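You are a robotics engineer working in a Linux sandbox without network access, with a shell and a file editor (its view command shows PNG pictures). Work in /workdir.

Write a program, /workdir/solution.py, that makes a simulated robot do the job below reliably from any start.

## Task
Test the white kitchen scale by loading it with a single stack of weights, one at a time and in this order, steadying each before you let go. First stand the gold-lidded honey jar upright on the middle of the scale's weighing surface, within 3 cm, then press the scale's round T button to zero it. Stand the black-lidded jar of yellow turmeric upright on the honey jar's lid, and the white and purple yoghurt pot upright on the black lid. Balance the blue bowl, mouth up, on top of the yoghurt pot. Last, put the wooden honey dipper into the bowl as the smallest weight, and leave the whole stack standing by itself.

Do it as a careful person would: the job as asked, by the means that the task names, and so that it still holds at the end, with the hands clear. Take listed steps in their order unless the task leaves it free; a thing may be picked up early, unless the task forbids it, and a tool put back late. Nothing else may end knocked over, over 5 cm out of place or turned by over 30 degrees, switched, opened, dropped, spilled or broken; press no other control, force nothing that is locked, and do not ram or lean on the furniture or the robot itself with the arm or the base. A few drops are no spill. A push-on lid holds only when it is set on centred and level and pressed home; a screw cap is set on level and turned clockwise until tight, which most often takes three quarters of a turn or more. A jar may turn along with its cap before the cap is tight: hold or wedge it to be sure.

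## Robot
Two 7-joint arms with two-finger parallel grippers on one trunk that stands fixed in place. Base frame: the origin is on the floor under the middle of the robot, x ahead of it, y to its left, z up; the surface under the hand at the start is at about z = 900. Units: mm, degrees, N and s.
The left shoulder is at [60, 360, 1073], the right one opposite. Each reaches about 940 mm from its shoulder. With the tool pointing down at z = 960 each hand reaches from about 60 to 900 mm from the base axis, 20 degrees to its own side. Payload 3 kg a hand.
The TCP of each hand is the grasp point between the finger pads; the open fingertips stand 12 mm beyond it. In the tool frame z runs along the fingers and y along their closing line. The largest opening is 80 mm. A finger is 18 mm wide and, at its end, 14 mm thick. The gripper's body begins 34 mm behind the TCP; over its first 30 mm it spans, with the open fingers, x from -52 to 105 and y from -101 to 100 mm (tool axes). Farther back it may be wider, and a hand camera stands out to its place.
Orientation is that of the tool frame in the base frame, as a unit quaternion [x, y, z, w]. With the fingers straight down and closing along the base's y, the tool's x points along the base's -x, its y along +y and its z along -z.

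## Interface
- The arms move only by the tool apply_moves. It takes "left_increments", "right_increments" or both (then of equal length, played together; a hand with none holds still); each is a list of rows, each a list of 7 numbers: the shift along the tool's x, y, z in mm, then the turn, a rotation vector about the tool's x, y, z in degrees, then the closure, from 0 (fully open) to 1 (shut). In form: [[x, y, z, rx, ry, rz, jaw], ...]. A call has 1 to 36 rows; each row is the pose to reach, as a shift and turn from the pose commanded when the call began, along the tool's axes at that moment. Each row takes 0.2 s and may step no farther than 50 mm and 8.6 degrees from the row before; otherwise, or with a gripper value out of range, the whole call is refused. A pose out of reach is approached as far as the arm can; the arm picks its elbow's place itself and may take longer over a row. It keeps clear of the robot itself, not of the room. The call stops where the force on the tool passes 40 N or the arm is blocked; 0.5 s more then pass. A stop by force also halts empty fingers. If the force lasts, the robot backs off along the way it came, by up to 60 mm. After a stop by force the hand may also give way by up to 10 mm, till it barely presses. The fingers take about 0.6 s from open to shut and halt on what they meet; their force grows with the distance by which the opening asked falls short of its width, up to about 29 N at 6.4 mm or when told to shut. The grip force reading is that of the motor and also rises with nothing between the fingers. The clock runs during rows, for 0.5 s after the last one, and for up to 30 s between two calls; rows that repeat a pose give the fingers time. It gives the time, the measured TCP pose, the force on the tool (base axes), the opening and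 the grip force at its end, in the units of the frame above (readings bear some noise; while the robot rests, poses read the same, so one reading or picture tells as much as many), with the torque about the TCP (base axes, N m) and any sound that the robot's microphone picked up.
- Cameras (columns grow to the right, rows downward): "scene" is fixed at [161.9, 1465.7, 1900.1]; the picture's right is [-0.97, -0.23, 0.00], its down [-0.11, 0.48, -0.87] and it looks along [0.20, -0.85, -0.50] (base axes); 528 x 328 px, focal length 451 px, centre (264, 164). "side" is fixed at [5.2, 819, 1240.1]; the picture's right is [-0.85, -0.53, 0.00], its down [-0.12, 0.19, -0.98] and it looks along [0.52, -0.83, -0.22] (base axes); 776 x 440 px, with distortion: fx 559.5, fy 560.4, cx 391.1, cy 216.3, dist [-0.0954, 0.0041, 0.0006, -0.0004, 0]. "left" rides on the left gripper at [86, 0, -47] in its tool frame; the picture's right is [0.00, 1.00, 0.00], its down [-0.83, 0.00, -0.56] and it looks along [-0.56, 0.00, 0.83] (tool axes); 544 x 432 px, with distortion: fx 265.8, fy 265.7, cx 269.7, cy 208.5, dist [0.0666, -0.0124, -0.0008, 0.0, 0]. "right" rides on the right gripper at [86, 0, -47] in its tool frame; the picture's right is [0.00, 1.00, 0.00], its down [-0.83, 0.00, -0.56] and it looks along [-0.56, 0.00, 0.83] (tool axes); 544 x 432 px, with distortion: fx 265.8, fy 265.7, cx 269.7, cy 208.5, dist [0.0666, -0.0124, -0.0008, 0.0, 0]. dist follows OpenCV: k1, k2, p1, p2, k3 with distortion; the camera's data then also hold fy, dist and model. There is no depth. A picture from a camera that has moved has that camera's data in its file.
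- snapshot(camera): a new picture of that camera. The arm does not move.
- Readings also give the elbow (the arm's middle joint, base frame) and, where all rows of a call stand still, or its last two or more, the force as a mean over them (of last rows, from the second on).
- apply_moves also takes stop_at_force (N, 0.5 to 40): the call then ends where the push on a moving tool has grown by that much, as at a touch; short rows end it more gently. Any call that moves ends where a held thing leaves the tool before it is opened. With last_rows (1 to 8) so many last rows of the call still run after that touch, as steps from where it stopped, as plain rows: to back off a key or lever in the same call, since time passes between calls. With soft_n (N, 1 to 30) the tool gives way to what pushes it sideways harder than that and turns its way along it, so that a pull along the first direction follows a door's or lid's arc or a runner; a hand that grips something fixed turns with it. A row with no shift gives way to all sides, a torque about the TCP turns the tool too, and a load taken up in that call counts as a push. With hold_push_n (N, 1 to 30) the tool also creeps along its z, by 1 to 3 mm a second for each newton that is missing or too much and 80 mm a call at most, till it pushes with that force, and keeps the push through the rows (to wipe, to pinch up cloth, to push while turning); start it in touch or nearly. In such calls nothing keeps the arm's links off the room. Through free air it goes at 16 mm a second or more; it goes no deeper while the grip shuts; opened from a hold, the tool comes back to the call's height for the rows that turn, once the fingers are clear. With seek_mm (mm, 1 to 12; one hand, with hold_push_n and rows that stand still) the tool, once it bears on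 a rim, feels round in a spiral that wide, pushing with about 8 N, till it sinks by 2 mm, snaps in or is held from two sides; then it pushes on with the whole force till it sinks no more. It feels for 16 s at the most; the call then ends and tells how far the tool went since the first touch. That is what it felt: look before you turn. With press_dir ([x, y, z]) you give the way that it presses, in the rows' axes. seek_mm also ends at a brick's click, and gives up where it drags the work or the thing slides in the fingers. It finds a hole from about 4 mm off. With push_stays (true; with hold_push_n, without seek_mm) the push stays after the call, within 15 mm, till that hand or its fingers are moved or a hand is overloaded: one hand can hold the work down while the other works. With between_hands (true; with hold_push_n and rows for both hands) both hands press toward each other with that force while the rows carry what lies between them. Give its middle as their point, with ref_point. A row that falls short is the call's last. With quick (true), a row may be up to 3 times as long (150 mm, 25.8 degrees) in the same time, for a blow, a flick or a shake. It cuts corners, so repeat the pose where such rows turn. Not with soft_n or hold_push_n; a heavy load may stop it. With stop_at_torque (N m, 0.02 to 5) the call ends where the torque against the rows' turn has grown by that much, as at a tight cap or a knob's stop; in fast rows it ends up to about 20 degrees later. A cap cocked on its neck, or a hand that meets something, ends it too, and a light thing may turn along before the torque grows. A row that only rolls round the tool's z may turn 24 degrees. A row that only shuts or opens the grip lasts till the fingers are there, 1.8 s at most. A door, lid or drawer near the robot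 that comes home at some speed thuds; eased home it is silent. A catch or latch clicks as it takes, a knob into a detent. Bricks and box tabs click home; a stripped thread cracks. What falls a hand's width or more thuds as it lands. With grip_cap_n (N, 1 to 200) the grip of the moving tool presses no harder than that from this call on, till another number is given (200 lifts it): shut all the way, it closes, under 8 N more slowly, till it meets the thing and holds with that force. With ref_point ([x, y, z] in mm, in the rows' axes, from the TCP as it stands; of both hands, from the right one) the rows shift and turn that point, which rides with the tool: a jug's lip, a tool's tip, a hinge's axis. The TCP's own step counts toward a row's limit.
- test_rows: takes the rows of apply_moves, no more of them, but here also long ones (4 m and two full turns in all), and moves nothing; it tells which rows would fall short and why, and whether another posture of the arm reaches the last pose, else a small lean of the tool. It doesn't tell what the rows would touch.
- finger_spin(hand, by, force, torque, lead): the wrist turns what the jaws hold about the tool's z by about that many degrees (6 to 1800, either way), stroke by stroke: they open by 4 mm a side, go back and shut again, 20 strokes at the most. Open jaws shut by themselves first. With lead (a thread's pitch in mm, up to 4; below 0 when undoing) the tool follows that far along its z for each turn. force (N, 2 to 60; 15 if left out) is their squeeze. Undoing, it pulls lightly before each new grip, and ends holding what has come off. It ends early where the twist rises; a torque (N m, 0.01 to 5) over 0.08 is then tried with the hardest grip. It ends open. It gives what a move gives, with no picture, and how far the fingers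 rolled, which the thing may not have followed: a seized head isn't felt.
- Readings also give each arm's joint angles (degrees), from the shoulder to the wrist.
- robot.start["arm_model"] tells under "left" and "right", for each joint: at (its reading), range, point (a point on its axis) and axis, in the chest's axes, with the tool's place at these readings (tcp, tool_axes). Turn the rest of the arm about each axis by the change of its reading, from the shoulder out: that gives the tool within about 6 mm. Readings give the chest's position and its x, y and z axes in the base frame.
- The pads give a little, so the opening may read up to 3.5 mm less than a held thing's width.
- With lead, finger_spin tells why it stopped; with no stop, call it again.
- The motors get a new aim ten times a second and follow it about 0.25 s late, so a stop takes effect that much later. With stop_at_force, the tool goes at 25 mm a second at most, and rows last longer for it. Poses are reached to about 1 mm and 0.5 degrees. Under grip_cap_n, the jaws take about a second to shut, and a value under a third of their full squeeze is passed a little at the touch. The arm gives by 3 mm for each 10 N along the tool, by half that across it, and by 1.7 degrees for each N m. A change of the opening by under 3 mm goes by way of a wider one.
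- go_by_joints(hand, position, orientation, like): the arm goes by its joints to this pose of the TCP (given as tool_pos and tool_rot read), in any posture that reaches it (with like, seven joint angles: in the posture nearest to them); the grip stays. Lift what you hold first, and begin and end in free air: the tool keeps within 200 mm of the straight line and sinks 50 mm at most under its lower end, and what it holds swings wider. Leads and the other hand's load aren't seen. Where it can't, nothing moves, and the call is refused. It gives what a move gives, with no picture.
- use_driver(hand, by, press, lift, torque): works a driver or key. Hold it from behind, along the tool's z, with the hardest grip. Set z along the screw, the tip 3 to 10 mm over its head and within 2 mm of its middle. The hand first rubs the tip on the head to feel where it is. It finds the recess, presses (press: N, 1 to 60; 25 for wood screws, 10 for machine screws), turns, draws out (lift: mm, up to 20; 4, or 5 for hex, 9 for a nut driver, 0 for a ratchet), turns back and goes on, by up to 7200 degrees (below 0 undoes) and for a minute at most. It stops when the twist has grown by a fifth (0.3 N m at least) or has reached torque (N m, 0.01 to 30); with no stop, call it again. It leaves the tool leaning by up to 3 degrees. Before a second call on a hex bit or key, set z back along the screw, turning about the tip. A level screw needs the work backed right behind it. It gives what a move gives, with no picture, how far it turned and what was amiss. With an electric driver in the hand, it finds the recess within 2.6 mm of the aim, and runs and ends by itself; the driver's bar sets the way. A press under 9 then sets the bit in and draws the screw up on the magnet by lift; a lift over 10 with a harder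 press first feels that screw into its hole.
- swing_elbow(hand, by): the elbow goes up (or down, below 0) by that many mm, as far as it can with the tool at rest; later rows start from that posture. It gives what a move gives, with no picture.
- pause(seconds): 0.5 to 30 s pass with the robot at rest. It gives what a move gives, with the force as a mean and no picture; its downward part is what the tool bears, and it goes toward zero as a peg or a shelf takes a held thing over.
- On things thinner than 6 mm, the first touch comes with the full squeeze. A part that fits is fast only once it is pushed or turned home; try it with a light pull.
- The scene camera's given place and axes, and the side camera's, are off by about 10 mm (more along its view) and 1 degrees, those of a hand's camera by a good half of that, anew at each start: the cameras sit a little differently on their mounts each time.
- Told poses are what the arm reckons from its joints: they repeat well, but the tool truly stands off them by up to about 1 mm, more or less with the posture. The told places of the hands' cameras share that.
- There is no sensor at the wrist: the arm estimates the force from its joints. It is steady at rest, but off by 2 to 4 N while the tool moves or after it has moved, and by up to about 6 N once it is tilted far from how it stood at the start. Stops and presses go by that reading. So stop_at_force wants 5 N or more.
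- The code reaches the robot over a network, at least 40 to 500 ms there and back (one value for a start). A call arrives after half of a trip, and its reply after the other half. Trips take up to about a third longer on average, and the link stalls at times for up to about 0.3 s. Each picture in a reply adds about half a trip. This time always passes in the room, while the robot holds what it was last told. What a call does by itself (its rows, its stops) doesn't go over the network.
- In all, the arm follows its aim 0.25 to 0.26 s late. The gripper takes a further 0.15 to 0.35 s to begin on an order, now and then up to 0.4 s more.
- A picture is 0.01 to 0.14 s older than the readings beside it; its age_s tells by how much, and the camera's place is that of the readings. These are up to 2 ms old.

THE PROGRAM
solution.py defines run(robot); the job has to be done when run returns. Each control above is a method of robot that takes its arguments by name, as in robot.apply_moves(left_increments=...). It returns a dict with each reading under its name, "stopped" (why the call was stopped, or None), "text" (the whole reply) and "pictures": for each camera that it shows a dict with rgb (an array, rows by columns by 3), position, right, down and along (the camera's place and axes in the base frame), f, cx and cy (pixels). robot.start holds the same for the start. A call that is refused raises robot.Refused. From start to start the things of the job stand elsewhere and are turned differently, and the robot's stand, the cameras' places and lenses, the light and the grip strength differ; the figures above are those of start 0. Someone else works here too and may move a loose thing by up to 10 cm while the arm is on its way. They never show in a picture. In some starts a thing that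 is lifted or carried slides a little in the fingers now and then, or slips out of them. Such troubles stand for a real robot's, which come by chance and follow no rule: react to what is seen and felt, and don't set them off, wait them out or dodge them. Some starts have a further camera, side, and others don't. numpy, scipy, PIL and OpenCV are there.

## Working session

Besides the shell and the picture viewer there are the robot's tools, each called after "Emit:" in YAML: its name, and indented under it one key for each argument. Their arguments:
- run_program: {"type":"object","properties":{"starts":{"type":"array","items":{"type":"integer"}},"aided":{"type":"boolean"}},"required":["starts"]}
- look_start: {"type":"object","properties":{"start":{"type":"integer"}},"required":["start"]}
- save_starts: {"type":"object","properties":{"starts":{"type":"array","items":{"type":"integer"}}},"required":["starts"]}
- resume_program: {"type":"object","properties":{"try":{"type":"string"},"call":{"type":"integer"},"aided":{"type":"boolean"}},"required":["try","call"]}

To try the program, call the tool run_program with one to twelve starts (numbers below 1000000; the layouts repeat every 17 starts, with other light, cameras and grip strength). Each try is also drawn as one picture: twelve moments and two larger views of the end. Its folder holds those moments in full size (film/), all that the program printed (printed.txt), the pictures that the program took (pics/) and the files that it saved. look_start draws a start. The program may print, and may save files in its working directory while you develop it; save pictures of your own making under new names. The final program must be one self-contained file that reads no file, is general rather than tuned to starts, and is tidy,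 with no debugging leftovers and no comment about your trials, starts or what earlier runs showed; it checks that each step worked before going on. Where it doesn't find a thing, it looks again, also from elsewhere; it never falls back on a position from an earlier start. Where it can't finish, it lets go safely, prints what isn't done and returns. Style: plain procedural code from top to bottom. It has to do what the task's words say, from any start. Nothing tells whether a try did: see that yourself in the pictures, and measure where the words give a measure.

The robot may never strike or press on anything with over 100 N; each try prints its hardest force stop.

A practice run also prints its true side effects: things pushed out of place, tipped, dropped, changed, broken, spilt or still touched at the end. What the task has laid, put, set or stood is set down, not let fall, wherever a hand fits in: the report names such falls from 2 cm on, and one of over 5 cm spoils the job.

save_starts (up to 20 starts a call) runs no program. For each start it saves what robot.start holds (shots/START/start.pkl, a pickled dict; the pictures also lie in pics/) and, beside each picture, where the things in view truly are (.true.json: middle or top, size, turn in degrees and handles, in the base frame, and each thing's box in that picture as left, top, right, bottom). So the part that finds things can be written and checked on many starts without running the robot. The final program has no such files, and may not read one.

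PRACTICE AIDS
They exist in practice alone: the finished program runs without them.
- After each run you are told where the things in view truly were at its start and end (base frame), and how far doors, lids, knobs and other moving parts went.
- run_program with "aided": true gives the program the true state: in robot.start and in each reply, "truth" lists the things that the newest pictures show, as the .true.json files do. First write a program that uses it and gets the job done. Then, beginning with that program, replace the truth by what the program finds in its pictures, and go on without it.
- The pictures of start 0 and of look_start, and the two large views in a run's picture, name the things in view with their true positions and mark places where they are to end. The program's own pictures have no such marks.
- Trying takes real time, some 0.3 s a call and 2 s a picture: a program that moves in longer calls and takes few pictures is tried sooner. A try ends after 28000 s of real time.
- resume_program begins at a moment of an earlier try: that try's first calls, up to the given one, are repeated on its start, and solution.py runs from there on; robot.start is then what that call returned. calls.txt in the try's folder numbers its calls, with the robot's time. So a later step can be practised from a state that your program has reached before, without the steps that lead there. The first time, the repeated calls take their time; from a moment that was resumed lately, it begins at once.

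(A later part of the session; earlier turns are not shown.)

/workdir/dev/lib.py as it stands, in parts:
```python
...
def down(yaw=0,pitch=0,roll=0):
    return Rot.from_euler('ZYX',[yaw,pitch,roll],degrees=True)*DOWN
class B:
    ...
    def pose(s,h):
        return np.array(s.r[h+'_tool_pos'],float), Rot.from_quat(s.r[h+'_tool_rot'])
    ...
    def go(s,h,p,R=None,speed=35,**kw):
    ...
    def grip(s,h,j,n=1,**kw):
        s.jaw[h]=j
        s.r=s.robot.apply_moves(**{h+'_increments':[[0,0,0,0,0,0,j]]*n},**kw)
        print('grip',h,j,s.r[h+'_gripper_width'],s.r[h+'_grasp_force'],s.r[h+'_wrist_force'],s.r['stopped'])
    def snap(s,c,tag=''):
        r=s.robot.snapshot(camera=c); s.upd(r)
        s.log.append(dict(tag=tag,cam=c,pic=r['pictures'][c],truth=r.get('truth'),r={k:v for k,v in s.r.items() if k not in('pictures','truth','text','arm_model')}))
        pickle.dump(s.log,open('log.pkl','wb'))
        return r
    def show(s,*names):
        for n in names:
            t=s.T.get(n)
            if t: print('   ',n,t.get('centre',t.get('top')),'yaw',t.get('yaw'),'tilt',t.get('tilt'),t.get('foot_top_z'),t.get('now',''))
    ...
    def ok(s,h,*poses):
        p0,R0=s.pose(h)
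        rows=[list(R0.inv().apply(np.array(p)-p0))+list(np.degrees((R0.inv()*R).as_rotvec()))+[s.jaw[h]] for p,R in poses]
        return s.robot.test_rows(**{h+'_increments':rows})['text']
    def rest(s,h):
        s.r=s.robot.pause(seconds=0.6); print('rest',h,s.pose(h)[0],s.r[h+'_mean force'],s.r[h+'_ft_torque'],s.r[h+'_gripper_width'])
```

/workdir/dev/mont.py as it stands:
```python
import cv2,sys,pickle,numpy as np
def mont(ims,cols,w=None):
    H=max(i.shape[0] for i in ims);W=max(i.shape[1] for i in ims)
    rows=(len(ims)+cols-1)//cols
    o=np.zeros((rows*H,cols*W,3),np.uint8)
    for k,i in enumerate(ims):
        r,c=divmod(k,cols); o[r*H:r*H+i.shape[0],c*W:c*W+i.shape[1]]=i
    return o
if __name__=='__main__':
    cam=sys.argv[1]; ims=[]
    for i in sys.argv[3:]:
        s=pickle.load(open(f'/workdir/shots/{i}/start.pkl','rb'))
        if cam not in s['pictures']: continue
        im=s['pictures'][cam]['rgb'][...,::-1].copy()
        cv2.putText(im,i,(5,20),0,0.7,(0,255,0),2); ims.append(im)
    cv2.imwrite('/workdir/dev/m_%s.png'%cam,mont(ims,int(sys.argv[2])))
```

Emit:
run_program:
  starts: [0]
  aided: true

```text
start 0: the program ran to its end; ended at 127 s after 89 calls; force stops 0; side effects: none; picture: runs/003_start0/film.png
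truly, at the start (base frame, mm): honey jar middle [367.0, -266.0, 948.0], turned 114.0 degrees; kitchen scale pan top [438.0, 0.0, 918.0], turned -90.0 degrees; kitchen scale tare button middle [334.0, -55.0, 919.0], slid to -0.0 (shut 0.0, open 2.0); turmeric jar middle [578.0, 158.0, 943.0], turned -170.0 degrees; lid middle [367.0, -266.0, 992.0], turned 114.0 degrees; yoghurt pot middle [336.0, 325.0, 934.0], turned -123.0 degrees; black jar lid middle [578.0, 158.0, 982.0], turned -170.0 degrees; cereal bowl middle [500.0, -233.0, 934.0], turned -90.0 degrees; honey dipper middle [777.0, -148.0, 908.0], turned -132.0 degrees; wooden spoon middle [630.0, 315.0, 908.0], turned 2.0 degrees; cooktop plus key middle [528.0, 426.0, 958.0], slid to -0.0 (shut 0.0, open 2.0); dried flower middle [743.0, 125.0, 922.0], turned -90.0 degrees; cooktop minus key middle [528.0, 477.0, 958.0], slid to -0.0 (shut 0.0, open 2.0); dried flower middle [694.0, 104.0, 921.0], turned -90.0 degrees; glass mug middle [740.0, -12.0, 969.0], turned -90.0 degrees; steel saucepan middle [680.0, 607.0, 1020.0], turned 106.0 degrees
truly, at the end (base frame, mm): honey jar middle [438.0, 0.0, 966.0], turned 114.0 degrees; kitchen scale pan top [438.0, 0.0, 918.0], turned -90.0 degrees; kitchen scale tare button middle [334.0, -55.0, 919.0], slid to -0.0 (shut 0.0, open 2.0); turmeric jar middle [438.0, 0.0, 1060.0], turned -170.0 degrees; lid middle [438.0, 0.0, 1010.0], turned 114.0 degrees; yoghurt pot middle [437.0, 0.0, 1141.0], turned -123.0 degrees; black jar lid middle [438.0, 0.0, 1099.0], turned -170.0 degrees; cereal bowl middle [500.0, -233.0, 934.0], turned -90.0 degrees; honey dipper middle [777.0, -148.0, 908.0], turned -132.0 degrees; tea strainer middle [515.0, -500.0,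 924.0], turned 82.0 degrees; kitchen scale middle [420.0, 0.0, 909.0], turned -90.0 degrees; glass mug middle [648.0, -500.0, 961.0], turned -125.0 degrees; glass mug middle [740.0, -12.0, 969.0], turned -90.0 degrees; cooktop plus key middle [528.0, 426.0, 958.0], slid to -0.0 (shut 0.0, open 2.0); dried flower middle [694.0, 104.0, 921.0], turned -90.0 degrees; white plate middle [740.0, -2.0, 910.0], turned -90.0 degrees
truly, parts that move: kitchen scale tare button slides from 0 (shut) to 2 (open) mm: -0 at the start, -0 to 1.6 on the way, -0 at the end; cooktop plus key slides from 0 (shut) to 2 (open) mm: -0 at the start, -0 to -0 on the way, -0 at the end; cooktop minus key slides from 0 (shut) to 2 (open) mm: -0 at the start, -0 to -0 on the way, -0 at the end; top drawer unit drawer slides from 0 (shut) to 475 (open) mm: 0 at the start, 0 to 0 on the way, 0 at the end; second drawer unit drawer slides from 0 (shut) to 475 (open) mm: 0 at the start, 0 to 0 on the way, 0 at the end; cooktop power key slides from 0 (shut) to 2 (open) mm: -0 at the start, -0 to -0 on the way, -0 at the end
ght [333.9 -54.4 931.8] [0.17, 1.66, 1.93] [-0.3, 0.01, -0.14] 0.0
    kitchen scale tare button [334.0, -55.0, 918.0] yaw None tilt None None 1.4
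grip right 0 80.0 0.2 [-1.6, 1.5, -0.6] None
rest left [577.7 158.3 980. ] [0.17, 0.11, -0.68] [0.02, -0.03, 0.02] 80.0
grip left 1 53.6 29.5 [0.1, 0.1, -0.7] None
    turmeric jar [578.0, 158.0, 943.0] yaw -170.0 tilt 0 [900.0, 986.0] 
rest left [ 578.2  158.8 1136.2] [-1.05, -0.54, -2.24] [-0.02, -0.16, -0.07] 53.6
    turmeric jar [579.0, 159.0, 1099.0] yaw -170.0 tilt 1 [1056.0, 1142.0] 
rest left [ 437.6    0.2 1116.8] [0.27, -0.28, -2.57] [-0.04, 0.03, 0.02] 53.6
    turmeric jar [438.0, 0.0, 1080.0] yaw -170.0 tilt 1 [1036.0, 1123.0] 
go left [ 438.    0. 1082.] -> [ 438.    -0.4 1097.9] ang 0.5 stopped in row 11 (left hand): the force on the tool changed by as much as was asked; the commanded pose now lies on the row's line, as far along as the tool got [-0.9, 0.5, -2.5]
rest left [ 437.9   -0.3 1097.9] [-0.81, 0.5, -2.71] [-0.1, -0.13, 0.15] 53.6
    turmeric jar [438.0, 0.0, 1061.0] yaw -170.0 tilt 0 [1017.0, 1104.0] 
grip left 0 79.8 0.1 [-0.6, 0.4, -1.3] None
    turmeric jar [438.0, 0.0, 1060.0] yaw -170.0 tilt 0 [1017.0, 1103.0] 
    lid [438.0, 0.0, 1010.0] yaw 114.0 tilt 0 [1003.0, 1017.0] 
    black jar lid [438.0, 0.0, 1099.0] yaw -170.0 tilt 0 [1092.0, 1107.0] 
rest left [336.3 324.6 952.8] [-1.81, -1.38, -0.45] [0.07, -0.21, -0.02] 79.8
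grip left 1 62.8 29.0 [-1.9, -1.5, -0.6] None
    yoghurt pot [336.0, 325.0, 934.0] yaw -123.0 tilt 0 [900.0, 967.0] 
rest left [ 335.7  325.4 1202.2] [-1.2, -0.58, -3.2] [0.15, -0.22, -0.08] 62.8
    yoghurt pot [336.0, 325.0, 1183.0] yaw -123.0 tilt 0 [1150.0, 1217.0] 
rest left [ 438.4   -0.2 1183.6] [-1.48, -0.09, -1.64] [-0.03, 0.04, -0.1] 62.8
    yoghurt pot [438.0, 0.0, 1164.0] yaw -123.0 tilt 0 [1131.0, 1198.0] 
go left [ 438.    0. 1144.] -> [ 437.6   -0.1 1159.8] ang 0.2 stopped in row 13 (left hand): the force on the tool changed by as much as was asked; the commanded pose now lies on the row's line, as far along as the tool got [0.3, -0.7, -0.4]
rest left [ 437.6   -0.  1159.8] [0.22, -0.81, -0.28] [0.08, -0.04, -0.05] 62.8
    yoghurt pot [437.0, 0.0, 1141.0] yaw -123.0 tilt 0 [1107.0, 1174.0] 
grip left 0 79.8 0.1 [-0.2, -0.9, 0.2] None
    yoghurt pot [437.0, 0.0, 1141.0] yaw -123.0 tilt 0 [1107.0, 1174.0] 
    lid [438.0, 0.0, 1010.0] yaw 114.0 tilt 0 [1003.0, 1017.0] 
    black jar lid [438.0, 0.0, 1099.0] yaw -170.0 tilt 0 [1092.0, 1107.0]
```

```bash
cd /workdir; head -22 runs/003_start0/printed.txt | cut -c1-220; cat > dev/view.py <<'E'
import sys,pickle,cv2,numpy as np
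sys.path.insert(0,'/workdir/dev')
from mont import mont
L=pickle.load(open(sys.argv[1]+'/log.pkl','rb')); sc=float(sys.argv[2]); cols=int(sys.argv[3])
idx=[int(i) for i in sys.argv[4:]] or range(len(L))
ims=[]
for i in idx:
    im=cv2.resize(L[i]['pic']['rgb'][...,::-1],None,fx=sc,fy=sc,interpolation=cv2.INTER_AREA if sc<1 else cv2.INTER_CUBIC)
    cv2.putText(im,f"{i} {L[i]['tag']}",(3,14),0,0.5,(0,255,0),1); ims.append(im)
cv2.imwrite('/workdir/dev/v.png',mont(ims,cols))
E
python3 dev/view.py runs/003_start0 0.55 5
```

```text
rest right [ 366.6 -265.3  990.5] [0.46, 0.3, -0.13] [-0.14, 0.26, 0.09] 80.0
grip right 1 59.1 29.3 [0.0, 0.5, 1.0] None
    honey jar [367.0, -265.0, 948.0] yaw 114.0 tilt 0 [900.0, 996.0] 
rest right [ 367.3 -265.9 1047.1] [1.18, -0.28, -6.22] [0.03, 0.27, -0.13] 59.1
    honey jar [367.0, -266.0, 1005.0] yaw 114.0 tilt 0 [956.0, 1053.0] 
rest right [ 437.5    0.3 1025.9] [-0.97, 0.37, -4.91] [-0.26, -0.12, 0.01] 59.1
    honey jar [438.0, 0.0, 984.0] yaw 115.0 tilt 0 [935.0, 1032.0] 
go right [438.   0. 993.] -> [ 437.9   -0.2 1008.7] ang 0.4 stopped in row 10 (right hand): the force on the tool changed by as much as was asked; the commanded pose now lies on the row's line, as far along as the tool g
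rest right [ 437.9   -0.2 1008.7] [0.27, -0.56, -1.94] [0.18, -0.01, 0.02] 59.1
    honey jar [438.0, 0.0, 966.0] yaw 115.0 tilt 0 [918.0, 1015.0] 
grip right 0 80.0 0.1 [-0.5, 1.8, 1.6] None
    honey jar [438.0, 0.0, 966.0] yaw 114.0 tilt 0 [918.0, 1014.0] 
    lid [438.0, 0.0, 1010.0] yaw 114.0 tilt 0 [1003.0, 1017.0] 
    black jar lid [578.0, 158.0, 982.0] yaw -170.0 tilt 0 [974.0, 989.0] 
grip right 1 0.0 22.5 [0.8, 2.1, -1.1] None
rest right [333.7 -55.  944.9] [0.1, 0.66, 1.0] [-0.28, 0.2, 0.08] 0.0
go right [334. -55. 920.] -> [333.9 -54.4 931.7] ang 0.2 stopped in row 9 (right hand): the force on the tool changed by as much as was asked; the commanded pose now lies on the row's line, as far along as the tool got [
rest right [333.9 -54.4 931.8] [0.17, 1.66, 1.93] [-0.3, 0.01, -0.14] 0.0
    kitchen scale tare button [334.0, -55.0, 918.0] yaw None tilt None None 1.4
grip right 0 80.0 0.2 [-1.6, 1.5, -0.6] None
rest left [577.7 158.3 980. ] [0.17, 0.11, -0.68] [0.02, -0.03, 0.02] 80.0
grip left 1 53.6 29.5 [0.1, 0.1, -0.7] None
```

View /workdir/dev/v.png

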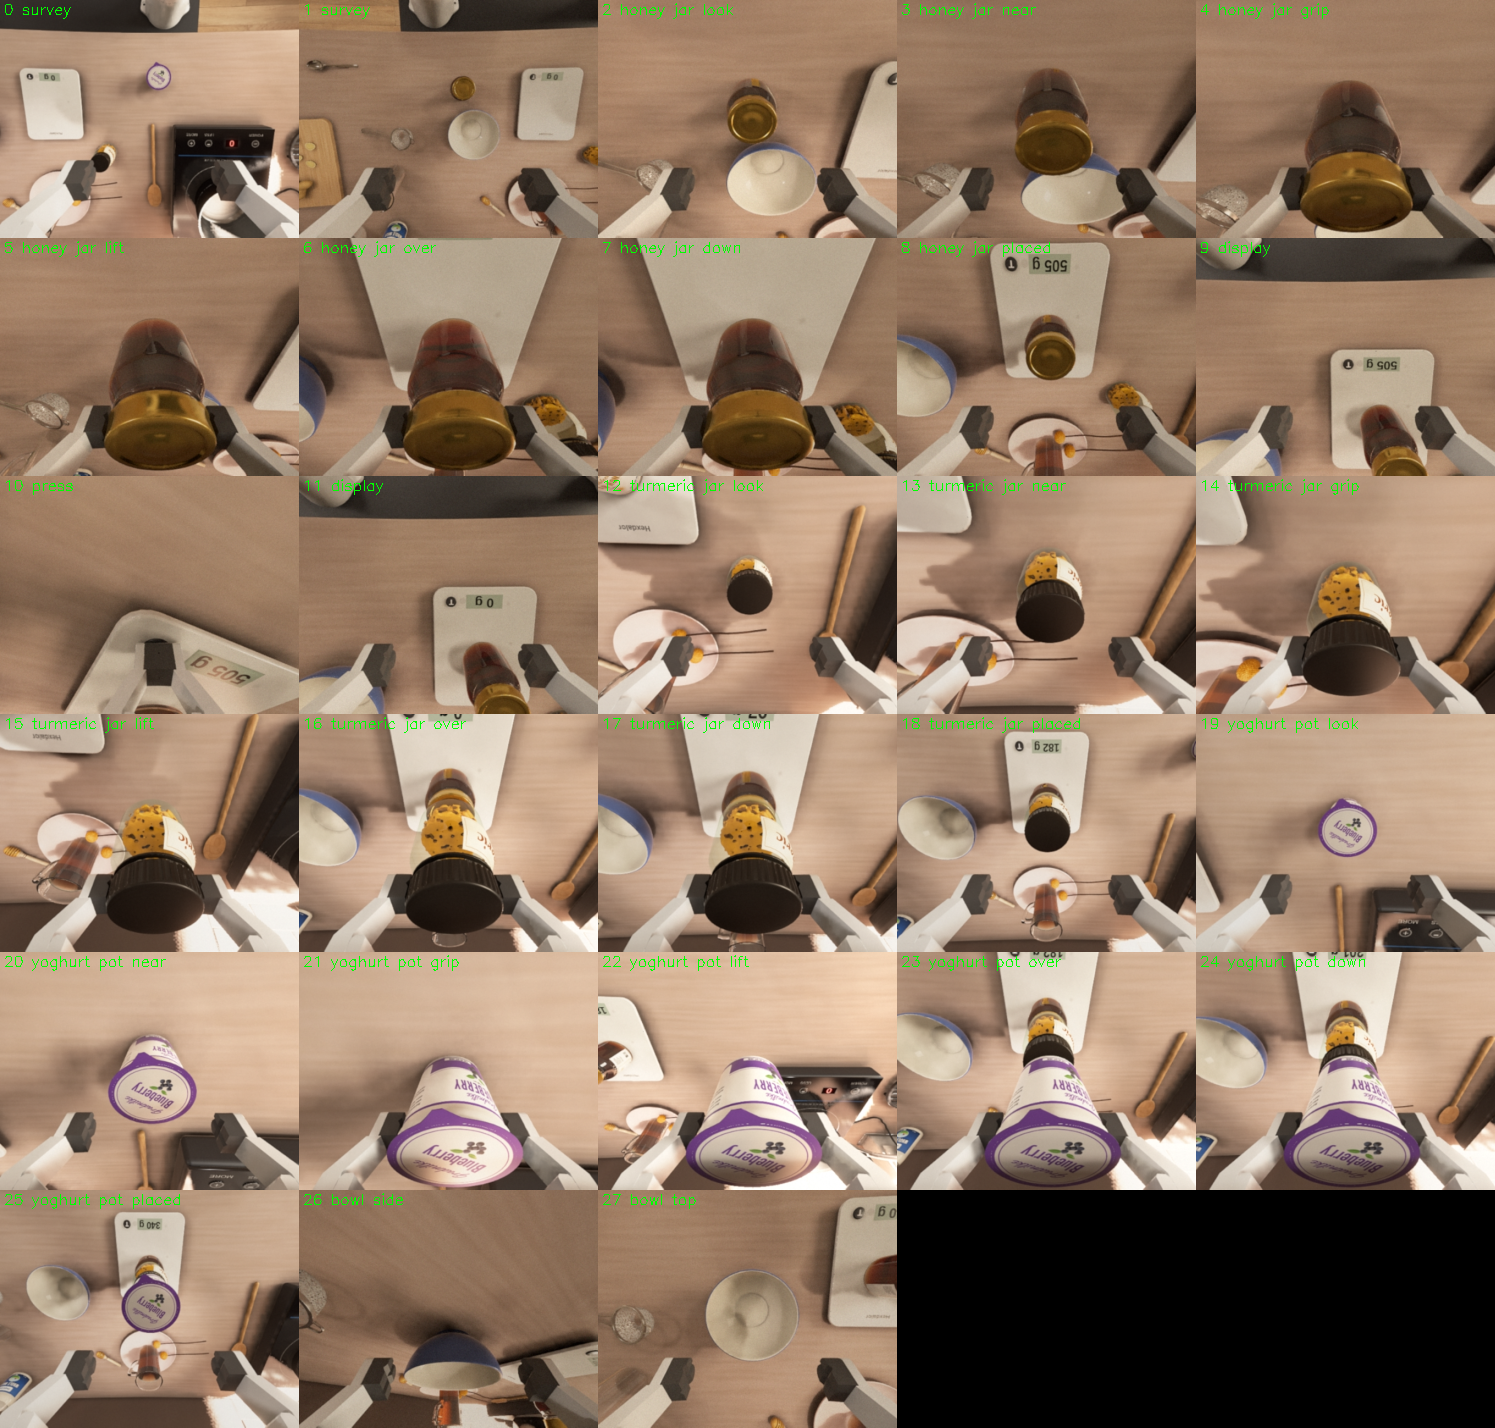

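```bash
cd /workdir; cat > solution.py <<'E'
import sys; sys.path.insert(0,'/workdir/dev')
from lib import *
def run(robot):
    b=B(robot)
    b.go('left',[430,300,1300],down(0,25)); b.go('right',[430,-300,1300],down(0,25))
    b.snap('left','survey'); b.snap('right','survey')
    h='right'
    for tilt,depth,rad in ((10,14,71),(17,14,70),(24,14,70),(17,22,67),(24,22,67),(0,12,71)):
        print('--- tilt',tilt,'depth',depth)
        c=b.c('cereal bowl'); yaw=0
        R=down(yaw,0,tilt); u=Rot.from_euler('z',yaw,degrees=True).apply([0,-1,0]); z=R.apply([0,0,1])
        p=np.array([c[0],c[1],968-depth])+u*rad
        b.jaw[h]=0.55
        b.go(h,p-z*60,R); b.go(h,p,R,12); b.rest(h)
        b.grip(h,1); b.snap(h,'grip'); b.show('cereal bowl')
        b.go(h,p+[0,0,30],R,10); b.rest(h); b.snap(h,'lift'); b.show('cereal bowl')
        b.go(h,p+[0,0,200],R,20); robot.pause(seconds=10); b.rest(h); b.snap(h,'high'); b.show('cereal bowl')
        b.go(h,p+[0,0,20],R,20); b.go(h,p+[0,0,1],R,4); b.rest(h)
        b.grip(h,0.55); b.go(h,p-z*60,R,20); b.snap(h,'after'); b.show('cereal bowl')
    b.go('right',[500,-300,1200],down(0,0))
    for yaw in (0,48,130,180,210,228):
        for pitch in (0,15,25,35,45):
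            pt=-pitch if yaw<90 else pitch
            o=[]
            for rr in (740,770,800,830,860,890,920):
                p=[60+rr*np.cos(.28),-360+rr*np.sin(.28),912]
                t=b.ok(h,([500,-300,1200],down(yaw/2,0)),([500,-300,1200],down(yaw,0)),(p,down(yaw,pt)))
                if 'every' not in t: o.append(t[40:200]); break
                o.append(rr)
            print(yaw,pt,o[-2:])
E
```

```text
(no output)
```

Emit:
run_program:
  starts: [0]
  aided: true

```text
start 0: the program ran to its end; ended at 235 s after 235 calls; force stops 0; side effects: none; picture: runs/004_start0/film.png
truly, at the start (base frame, mm): honey jar middle [367.0, -266.0, 948.0], turned 114.0 degrees; kitchen scale pan top [438.0, 0.0, 918.0], turned -90.0 degrees; kitchen scale tare button middle [334.0, -55.0, 919.0], slid to -0.0 (shut 0.0, open 2.0); turmeric jar middle [578.0, 158.0, 943.0], turned -170.0 degrees; lid middle [367.0, -266.0, 992.0], turned 114.0 degrees; yoghurt pot middle [336.0, 325.0, 934.0], turned -123.0 degrees; black jar lid middle [578.0, 158.0, 982.0], turned -170.0 degrees; cereal bowl middle [500.0, -233.0, 934.0], turned -90.0 degrees; honey dipper middle [777.0, -148.0, 908.0], turned -132.0 degrees; wooden spoon middle [630.0, 315.0, 908.0], turned 2.0 degrees; cooktop plus key middle [528.0, 426.0, 958.0], slid to -0.0 (shut 0.0, open 2.0); dried flower middle [743.0, 125.0, 922.0], turned -90.0 degrees; cooktop minus key middle [528.0, 477.0, 958.0], slid to -0.0 (shut 0.0, open 2.0); dried flower middle [694.0, 104.0, 921.0], turned -90.0 degrees; glass mug middle [740.0, -12.0, 969.0], turned -90.0 degrees; steel saucepan middle [680.0, 607.0, 1020.0], turned 106.0 degrees
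truly, at the end (base frame, mm): honey jar middle [367.0, -266.0, 948.0], turned 114.0 degrees; kitchen scale pan top [438.0, 0.0, 918.0], turned -90.0 degrees; kitchen scale tare button middle [334.0, -55.0, 919.0], slid to -0.0 (shut 0.0, open 2.0); turmeric jar middle [578.0, 158.0, 943.0], turned -170.0 degrees; lid middle [367.0, -266.0, 992.0], turned 114.0 degrees; yoghurt pot middle [336.0, 325.0, 934.0], turned -123.0 degrees; black jar lid middle [578.0, 158.0, 982.0], turned -170.0 degrees; cereal bowl middle [496.0, -229.0, 934.0], turned -84.0 degrees; honey dipper middle [777.0, -148.0, 908.0], turned -132.0 degrees; tea strainer middle [515.0, -500.0, 924.0], turned 82.0 degrees; glass mug middle [648.0, -500.0, 961.0], turned -125.0 degrees; cooktop plus key middle [528.0, 426.0, 958.0], slid to -0.0 (shut 0.0, open 2.0); cooktop minus key middle [528.0, 477.0, 958.0], slid to -0.0 (shut 0.0, open 2.0); kitchen scale middle [420.0, 0.0, 909.0], turned -90.0 degrees; lid middle [870.0, -490.0, 1085.0], turned -100.0 degrees; glass mug middle [740.0, -12.0, 969.0], turned -90.0 degrees
truly, parts that move: kitchen scale tare button slides from 0 (shut) to 2 (open) mm: -0 at the start, -0 to -0 on the way, -0 at the end; cooktop plus key slides from 0 (shut) to 2 (open) mm: -0 at the start, -0 to -0 on the way, -0 at the end; cooktop minus key slides from 0 (shut) to 2 (open) mm: -0 at the start, -0 to -0 on the way, -0 at the end; top drawer unit drawer slides from 0 (shut) to 475 (open) mm: 0 at the start, 0 to 0 on the way, 0 at the end
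stretched; short by 17.0 mm and 1.0 degrees; no clear posture reaches the last pose from here; it does with the tool turned by [16.0, -19.0, 17.0]']
130 45 [830, '3: the arm is stretched; short by 8.0 mm and 1.0 degrees; no clear posture reaches the last pose from here; it does with the tool turned by [14.0, -16.0, 21.0] ']
180 0 ['ow 2: joint 2, 7 at its end (1 is at the shoulder); short by 1.0 mm and 7.0 degrees; another posture of the arm reaches the last pose)']
180 15 ['ow 2: joint 2, 7 at its end (1 is at the shoulder); short by 1.0 mm and 7.0 degrees; another posture of the arm reaches the last pose)']
180 25 ['ow 2: joint 2, 7 at its end (1 is at the shoulder); short by 1.0 mm and 7.0 degrees; another posture of the arm reaches the last pose)']
180 35 ['ow 2: joint 2, 7 at its end (1 is at the shoulder); short by 1.0 mm and 7.0 degrees; another posture of the arm reaches the last pose)']
180 45 ['ow 2: joint 2, 7 at its end (1 is at the shoulder); short by 1.0 mm and 7.0 degrees; another posture of the arm reaches the last pose)']
210 0 ['3: joint 2, 7 at its end (1 is at the shoulder); short by 213.0 mm and 0.0 degrees; another posture of the arm reaches the last pose)']
210 15 ['3: joint 7 at its end (1 is at the shoulder); short by 199.0 mm and 9.0 degrees; another posture of the arm reaches the last pose)']
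210 25 ['3: joint 7 at its end (1 is at the shoulder); short by 129.0 mm and 10.0 degrees; another posture of the arm reaches the last pose)']
210 35 [800, '3: joint 7 at its end (1 is at the shoulder); short by 216.0 mm and 20.0 degrees; another posture of the arm reaches the last pose)']
210 45 [860, '3: joint 7 at its end (1 is at the shoulder); short by 54.0 mm and 6.0 degrees; another posture of the arm reaches the last pose)']
228 0 ['3: joint 7 at its end (1 is at the shoulder); short by 4.0 mm and 0.0 degrees; another posture of the arm reaches the last pose)']
228 15 [800, '3: joint 7 at its end (1 is at the shoulder); short by 46.0 mm and 1.0 degrees; another posture of the arm reaches the last pose)']
228 25 [830, '3: joint 7 at its end (1 is at the shoulder); short by 24.0 mm and 1.0 degrees; another posture of the arm reaches the last pose)']
228 35 [860, '3: joint 7 at its end (1 is at the shoulder); short by 9.0 mm and 0.0 degrees; another posture of the arm reaches the last pose)']
228 45 [890, '3: joint 7 at its end (1 is at the shoulder); short by 16.0 mm and 1.0 degrees; no clear posture reaches the last pose from here)']
```

```bash
cd /workdir; cut -c1-130 runs/004_start0/printed.txt | grep -v '^rest' | head -64; grep ^rest runs/004_start0/printed.txt | sed -n 5,8p; python3 dev/view.py runs/004_start0 0.6 4 6 8 10 12 14 16 18 20
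```

```text
--- tilt 10 depth 14
grip right 1 11.7 28.7 [-0.3, 0.9, 0.0] None
    cereal bowl [500.0, -233.0, 934.0] yaw -90.0 tilt 0 [900.0, 968.0] 
    cereal bowl [499.0, -236.0, 955.0] yaw -90.0 tilt 8 [911.0, 999.0] 
    cereal bowl [499.0, -235.0, 1125.0] yaw -90.0 tilt 8 [1081.0, 1169.0] 
grip right 0.55 35.6 0.0 [0.9, 0.7, -0.6] None
    cereal bowl [500.0, -234.0, 934.0] yaw -90.0 tilt 0 [900.0, 968.0] 
--- tilt 17 depth 14
grip right 1 11.5 28.6 [0.4, 1.2, -0.8] None
    cereal bowl [500.0, -233.0, 934.0] yaw -90.0 tilt 0 [900.0, 968.0] 
    cereal bowl [500.0, -232.0, 965.0] yaw -90.0 tilt 1 [929.0, 1000.0] 
    cereal bowl [499.0, -233.0, 1134.0] yaw -90.0 tilt 1 [1098.0, 1169.0] 
grip right 0.55 35.6 0.0 [0.8, 2.7, -0.8] None
    cereal bowl [500.0, -234.0, 934.0] yaw -90.0 tilt 0 [900.0, 968.0] 
--- tilt 24 depth 14
grip right 1 11.7 28.6 [-1.2, 0.5, -0.1] None
    cereal bowl [500.0, -231.0, 939.0] yaw -90.0 tilt 4 [900.0, 979.0] 
    cereal bowl [499.0, -231.0, 971.0] yaw -89.0 tilt 6 [929.0, 1013.0] 
    cereal bowl [499.0, -230.0, 1140.0] yaw -89.0 tilt 5 [1099.0, 1181.0] 
grip right 0.55 35.6 0.1 [0.3, 2.3, -1.1] None
    cereal bowl [500.0, -227.0, 934.0] yaw -89.0 tilt 0 [900.0, 968.0] 
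--- tilt 17 depth 22
grip right 1 12.0 29.2 [1.2, 1.0, 1.6] None
    cereal bowl [499.0, -225.0, 934.0] yaw -89.0 tilt 1 [899.0, 970.0] 
    cereal bowl [499.0, -225.0, 958.0] yaw -89.0 tilt 4 [918.0, 998.0] 
    cereal bowl [499.0, -226.0, 1130.0] yaw -88.0 tilt 4 [1089.0, 1170.0] 
go right [ 500. -294.  947.] -> [ 499.7 -294.6  949.9] ang 0.7 None [0.6, -0.2, 1.0]
grip right 0.55 35.6 0.1 [0.6, 0.8, -0.6] None
    cereal bowl [499.0, -227.0, 934.0] yaw -88.0 tilt 0 [900.0, 968.0] 
--- tilt 24 depth 22
grip right 1 11.7 28.9 [0.4, 0.1, -0.6] None
    cereal bowl [498.0, -224.0, 934.0] yaw -88.0 tilt 0 [900.0, 969.0] 
    cereal bowl [498.0, -226.0, 965.0] yaw -87.0 tilt 1 [930.0, 1000.0] 
    cereal bowl [497.0, -225.0, 1134.0] yaw -87.0 tilt 1 [1098.0, 1170.0] 
grip right 0.55 35.6 0.0 [1.5, 1.3, -1.1] None
    cereal bowl [498.0, -226.0, 934.0] yaw -87.0 tilt 0 [900.0, 968.0] 
--- tilt 0 depth 12
grip right 1 11.5 29.5 [0.9, 0.0, -1.0] None
    cereal bowl [496.0, -228.0, 934.0] yaw -85.0 tilt 0 [900.0, 968.0] 
    cereal bowl [495.0, -234.0, 942.0] yaw -84.0 tilt 17 [886.0, 999.0] 
    cereal bowl [495.0, -235.0, 1113.0] yaw -85.0 tilt 17 [1056.0, 1169.0] 
go right [ 498. -297.  957.] -> [ 498.8 -297.8  960.9] ang 1.4 None [-0.3, -2.6, 9.7]
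grip right 0.55 36.1 0.1 [-0.3, 0.7, 0.6] None
go right [ 498. -297. 1016.] -> [ 497.2 -293.9 1011.3] ang 2.6 None [-0.4, 0.0, -1.1]
    cereal bowl [496.0, -229.0, 934.0] yaw -84.0 tilt 0 [900.0, 968.0] 
0 0 [800, '3: the arm is stretched; short by 32.0 mm and 0.0 degrees; no clear posture reaches the last pose from here; it does wi
0 -15 [830, '3: the arm is stretched; short by 5.0 mm and 0.0 degrees; no clear posture reaches the last pose from here; it does w
0 -25 [860, '3: the arm is stretched; short by 9.0 mm and 0.0 degrees; no clear posture reaches the last pose from here)']
0 -35 [890, '3: the arm is stretched; short by 20.0 mm and 1.0 degrees; no clear posture reaches the last pose from here)']
0 -45 [890, 920]
48 0 [800, '3: the arm is stretched; short by 32.0 mm and 0.0 degrees; no clear posture reaches the last pose from here; it does w
48 -15 [830, '3: the arm is stretched; short by 13.0 mm and 0.0 degrees; no clear posture reaches the last pose from here; it does
48 -25 [860, '3: the arm is stretched; short by 21.0 mm and 1.0 degrees; no clear posture reaches the last pose from here)']
48 -35 [890, '3: the arm is stretched; short by 34.0 mm and 2.0 degrees; no clear posture reaches the last pose from here)']
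48 -45 [890, '3: the arm is stretched; short by 13.0 mm and 1.0 degrees; no clear posture reaches the last pose from here)']
130 0 [800, '3: the arm is stretched; short by 32.0 mm and 0.0 degrees; no clear posture reaches the last pose from here; it does 
130 15 [800, '3: the arm is stretched; short by 5.0 mm and 0.0 degrees; no clear posture reaches the last pose from here; it does 
130 25 [830, '3: the arm is stretched; short by 29.0 mm and 1.0 degrees; no clear posture reaches the last pose from here; it does
130 35 [830, '3: the arm is stretched; short by 17.0 mm and 1.0 degrees; no clear posture reaches the last pose from here; it does
130 45 [830, '3: the arm is stretched; short by 8.0 mm and 1.0 degrees; no clear posture reaches the last pose from here; it does 
180 0 ['ow 2: joint 2, 7 at its end (1 is at the shoulder); short by 1.0 mm and 7.0 degrees; another posture of the arm reaches th
180 15 ['ow 2: joint 2, 7 at its end (1 is at the shoulder); short by 1.0 mm and 7.0 degrees; another posture of the arm reaches t
180 25 ['ow 2: joint 2, 7 at its end (1 is at the shoulder); short by 1.0 mm and 7.0 degrees; another posture of the arm reaches t
180 35 ['ow 2: joint 2, 7 at its end (1 is at the shoulder); short by 1.0 mm and 7.0 degrees; another posture of the arm reaches t
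rest right [ 499.3 -304.7  953.2] [-0.47, 1.93, -0.61] [-0.27, -0.18, 0.09] 35.6
rest right [ 500.4 -303.5  984.5] [0.75, 0.61, -4.58] [-0.41, -0.07, -0.1] 11.5
rest right [ 499.6 -304.7 1153.8] [-0.4, 1.14, -4.35] [-0.35, -0.04, -0.02] 11.5
rest right [ 500.6 -304.3  955.2] [1.16, 3.31, -2.92] [-0.71, 0.11, 0.16] 11.5
```

View /workdir/dev/v.png

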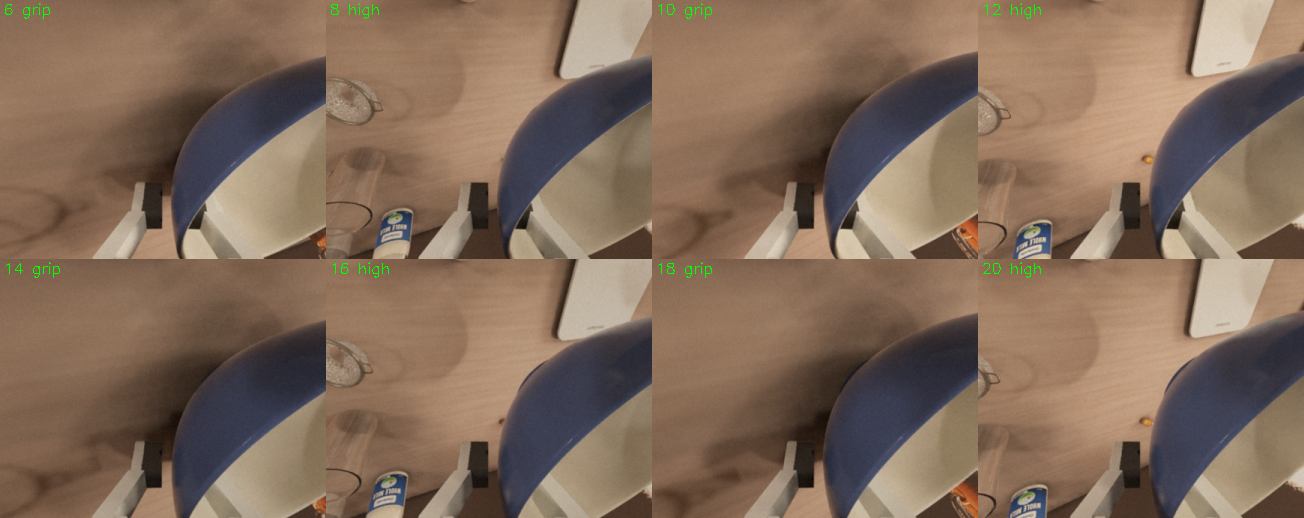

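```bash
cd /workdir; cat > dev/aid1.py <<'E'
import sys; sys.path.insert(0,'/workdir/dev')
from lib import *
JOB=['honey jar','turmeric jar','yoghurt pot','cereal bowl','honey dipper','kitchen scale pan']
class Spy:
    def __init__(s,robot):
        s.robot=robot; s.start=robot.start; s.Refused=robot.Refused; s.n=0; s.tr=[]
    def __getattr__(s,name):
        def f(**kw):
            r=getattr(s.robot,name)(**kw); s.n+=1
            s.tr.append((s.n,name,{k:v for k,v in r.items() if k not in('pictures','text')}))
            return r
        return f
CAM=np.array([86,0,-47.]); ALONG=np.array([-0.562,0,0.827])
def eye(target,dist,yaw,pitch,du=0,dv=-0.15):
    R=down(yaw,pitch)
    ray=ALONG+du*np.array([0,1,0])+dv*np.array([-0.827,0,-0.562]); ray/=np.linalg.norm(ray)
    return np.array(target)-R.apply(CAM+ray*dist),R
def run(robot):
    spy=Spy(robot)
    try: job(spy)
    finally: pickle.dump(spy.tr,open('trace.pkl','wb'))
def job(robot):
    b=B(robot); S={'left':1,'right':-1}
    park=lambda h: b.go(h,[350,S[h]*400,1290],down(0,20))
    for h in S: b.go(h,[430,S[h]*300,1300],down(0,25))
    for h in S: b.snap(h,'survey')
    for h in S: b.go(h,[560,S[h]*300,1290],down(0,12)); b.snap(h,'survey2'); park(h)
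    for h in S:
        t=b.c('kitchen scale tare button'); s=S[h]
        for dist,yaw,pitch,du,dv in ((420,0,25,-0.5*s,-0.2),(260,-70*s,20,0,-0.3),(250,-10*s,0,-0.4*s,-0.5),(260,60*s,20,-0.3*s,-0.1),(400,40*s,30,0,-0.4)):
            p,R=eye(t,dist,yaw,pitch,du,dv); b.go(h,p,R); b.snap(h,'calib')
        park(h)
    top=918
    for name,h,H,dz in (('honey jar','right',99,9),('turmeric jar','left',89,9),('yoghurt pot','left',67,14)):
      for attempt in range(3):
        print('=====',name,attempt,b.r['clock']); pan=b.c('kitchen scale pan')
        c=b.c(name); d=c-pan; yaw=0
        if np.linalg.norm(d[:2])<190 and abs(d[1])>abs(d[0]): yaw=-60*S[h]
        R=down(yaw)
        b.go(h,[c[0],c[1],1200],R)
        for k in range(3):
            b.go(h,*eye([c[0],c[1],900+H],220,yaw,15)); b.snap(h,name+' look'); c=b.c(name)
            b.go(h,[c[0],c[1],900+H+35],R); b.snap(h,name+' near'); c2=b.c(name)
            if np.linalg.norm(c2-c)<3: break
            c=c2; print('MOVED')
        if b.T[name]['tilt']>10: print('LYING'); return
        b.go(h,[c[0],c[1],900+H-dz],R,15); b.snap(h,name+' down'); b.show(name)
        b.grip(h,1); b.snap(h,name+' grip'); b.show(name)
        zt=max(top+25,1015)+H-dz
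        st=b.go(h,[c[0],c[1],zt],R,20); b.snap(h,name+' lift'); b.show(name); print('w',b.r[h+'_gripper_width'])
        if not st and b.r[h+'_gripper_width']>30:
            pan=b.c('kitchen scale pan')
            st=b.go(h,[pan[0],pan[1],zt],down(0),25); b.snap(h,name+' over'); b.show(name); print('w',b.r[h+'_gripper_width'])
        if st or b.r[h+'_gripper_width']<30:
            print('LOST',b.r['text'][:300]); b.grip(h,0); b.go(h,b.pose(h)[0]+[0,0,80],down(0,20)); b.snap(h,name+' lost'); b.show(name); continue
        b.go(h,[pan[0],pan[1],top+H-dz+18],None,15)
        b.go(h,[pan[0],pan[1],top+H-dz-10],None,3,stop_at_force=5); b.snap(h,name+' set'); b.show(name)
        b.grip(h,0); b.go(h,[pan[0],pan[1],top+H+40],None,20)
        b.go(h,*eye([pan[0],pan[1],top+H],200,0,5)); b.snap(h,name+' placed'); b.show(name)
        top+=H
        if name=='honey jar':
            t=b.c('kitchen scale tare button'); R=down(28)
            b.go(h,[t[0],t[1],1080],down(0,20)); b.snap(h,'display')
            b.grip(h,1)
            b.go(h,[t[0],t[1],1060],R);b.go(h,[t[0],t[1],945],R)
            b.go(h,[t[0],t[1],920],R,3,stop_at_force=8)
            b.go(h,[t[0],t[1],1080],R); b.grip(h,0); b.go(h,[t[0],t[1],1080],down(0,20)); b.snap(h,'display')
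        park(h); break
    h='right'; name='cereal bowl'
    for attempt in range(3):
        print('=====',name,attempt,b.r['clock'])
        c=b.c(name); yaw=-25; R=down(yaw,0,21); u=Rot.from_euler('z',yaw,degrees=True).apply([0,-1,0]); z=R.apply([0,0,1])
        b.jaw[h]=0
        for k in range(3):
            b.go(h,*eye([c[0],c[1],968],260,0,20,0.2)); b.snap(h,name+' look'); c=b.c(name)
            p=np.array([c[0],c[1],968-19])+u*68.5; b.jaw[h]=0.5
            b.go(h,p-z*70,R); b.snap(h,name+' near'); c2=b.c(name)
            if np.linalg.norm(c2-c)<3: break
            c=c2; print('MOVED')
        if b.T[name]['tilt']>10: print('LYING'); return
        b.go(h,p,R,12); b.grip(h,1); b.snap(h,name+' grip'); b.show(name); home=c
        st=b.go(h,p+[0,0,top-900+25],R,20); b.snap(h,name+' lift'); b.show(name)
        if not st and b.r[h+'_gripper_width']>5:
            y=b.c('yoghurt pot'); q=np.array([y[0],y[1],top+68-19])+u*68.5
            st=b.go(h,q+[0,0,25],R,20); b.snap(h,name+' over'); b.show(name)
        if st or b.r[h+'_gripper_width']<5:
            print('LOST',b.r['text'][:300]); b.grip(h,0); b.go(h,b.pose(h)[0]+[0,0,60],down(0,20)); b.snap(h,name+' lost'); b.show(name); continue
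        b.go('left',*eye([y[0],y[1],top+68+25],300,-70,-15,0,-0.2)); b.snap('left','bowl watch'); b.show(name)
        e=np.array([y[0],y[1],top+34])-b.c(name); q=b.pose(h)[0]+e
        b.go(h,q+[0,0,6],R,8); b.go(h,q+[0,0,-1],R,2,stop_at_force=5); b.snap('left','bowl set'); b.show(name)
        b.grip(h,0.65); b.go(h,b.pose(h)[0]-z*60,R,10); b.snap('left','bowl placed'); b.show(name,'yoghurt pot','turmeric jar')
        break
    park('left'); b.jaw[h]=0; park(h)
    name='honey dipper'
    b.go(h,[560,-300,1200],down(10,5)); b.snap(h,'dipper far')
    for attempt in range(4):
        print('=====',name,attempt,b.r['clock'])
        c=b.c(name); b.go(h,*eye(c,260,15,0)); b.snap(h,'dipper look'); b.show(name)
        c=b.c(name); a=b.T[name]['yaw']; ax=np.array([np.cos(np.radians(a)),np.sin(np.radians(a)),0]); yaw=(a+90)%180-90
        far=np.hypot(c[0]-60,c[1]+360)>790
        p=np.array([c[0],c[1],913])+ax*(38 if far else 8); R=down(yaw-(15 if far else 0),-20 if far else 0); b.jaw[h]=0.45
        b.go(h,p+[-20*far,0,70],R); b.snap(h,'dipper near'); b.show(name)
        if np.linalg.norm(b.c(name)-c)>3: print('MOVED'); continue
        b.go(h,p,R,10); b.grip(h,1); b.snap(h,'dipper grip'); b.show(name)
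        b.go(h,p+[-30*far,-20*far,60],R,15); b.snap(h,'dipper lift'); b.show(name)
        if b.r[h+'_gripper_width']<3: print('LOST'); continue
        if far:
            b.go(h,[home[0]+60,home[1]-60,960],R); b.go(h,[home[0]+60,home[1]-60,914],R,10); b.grip(h,0.45); b.go(h,[home[0]+60,home[1]-60,1050],R); b.snap(h,'dipper moved'); b.show(name); continue
        b.go(h,[home[0],home[1]-60,1050],down(-10)); b.go(h,[home[0]-30,home[1]-60,1290],down(-10))
        w=b.c('cereal bowl'); R=down(45)
        b.go(h,[w[0],w[1],top+68+35],R); b.snap(h,'dipper over'); b.show(name)
        if b.r[h+'_gripper_width']<3: print('LOST'); b.go(h,[home[0]-30,home[1]-60,1290],down(-10)); b.go(h,[560,-300,1200],down(10,5)); b.snap(h,'dipper far'); continue
        b.go(h,[w[0]-5,w[1]-5,top+68-22],R,5,stop_at_force=5); b.snap(h,'dipper set'); b.show(name)
        b.grip(h,0.72); b.go(h,[w[0]-5,w[1]-5,top+68+35],R,10); b.snap(h,'dipper placed'); b.show(name,'cereal bowl')
        b.jaw[h]=0; b.go(h,*eye([w[0],w[1],top+68],220,45,0)); b.snap(h,'final'); break
    park(h)
E
echo "import sys; sys.path.insert(0,'/workdir/dev')
from aid1 import run" > solution.py
```

```text
(no output)
```

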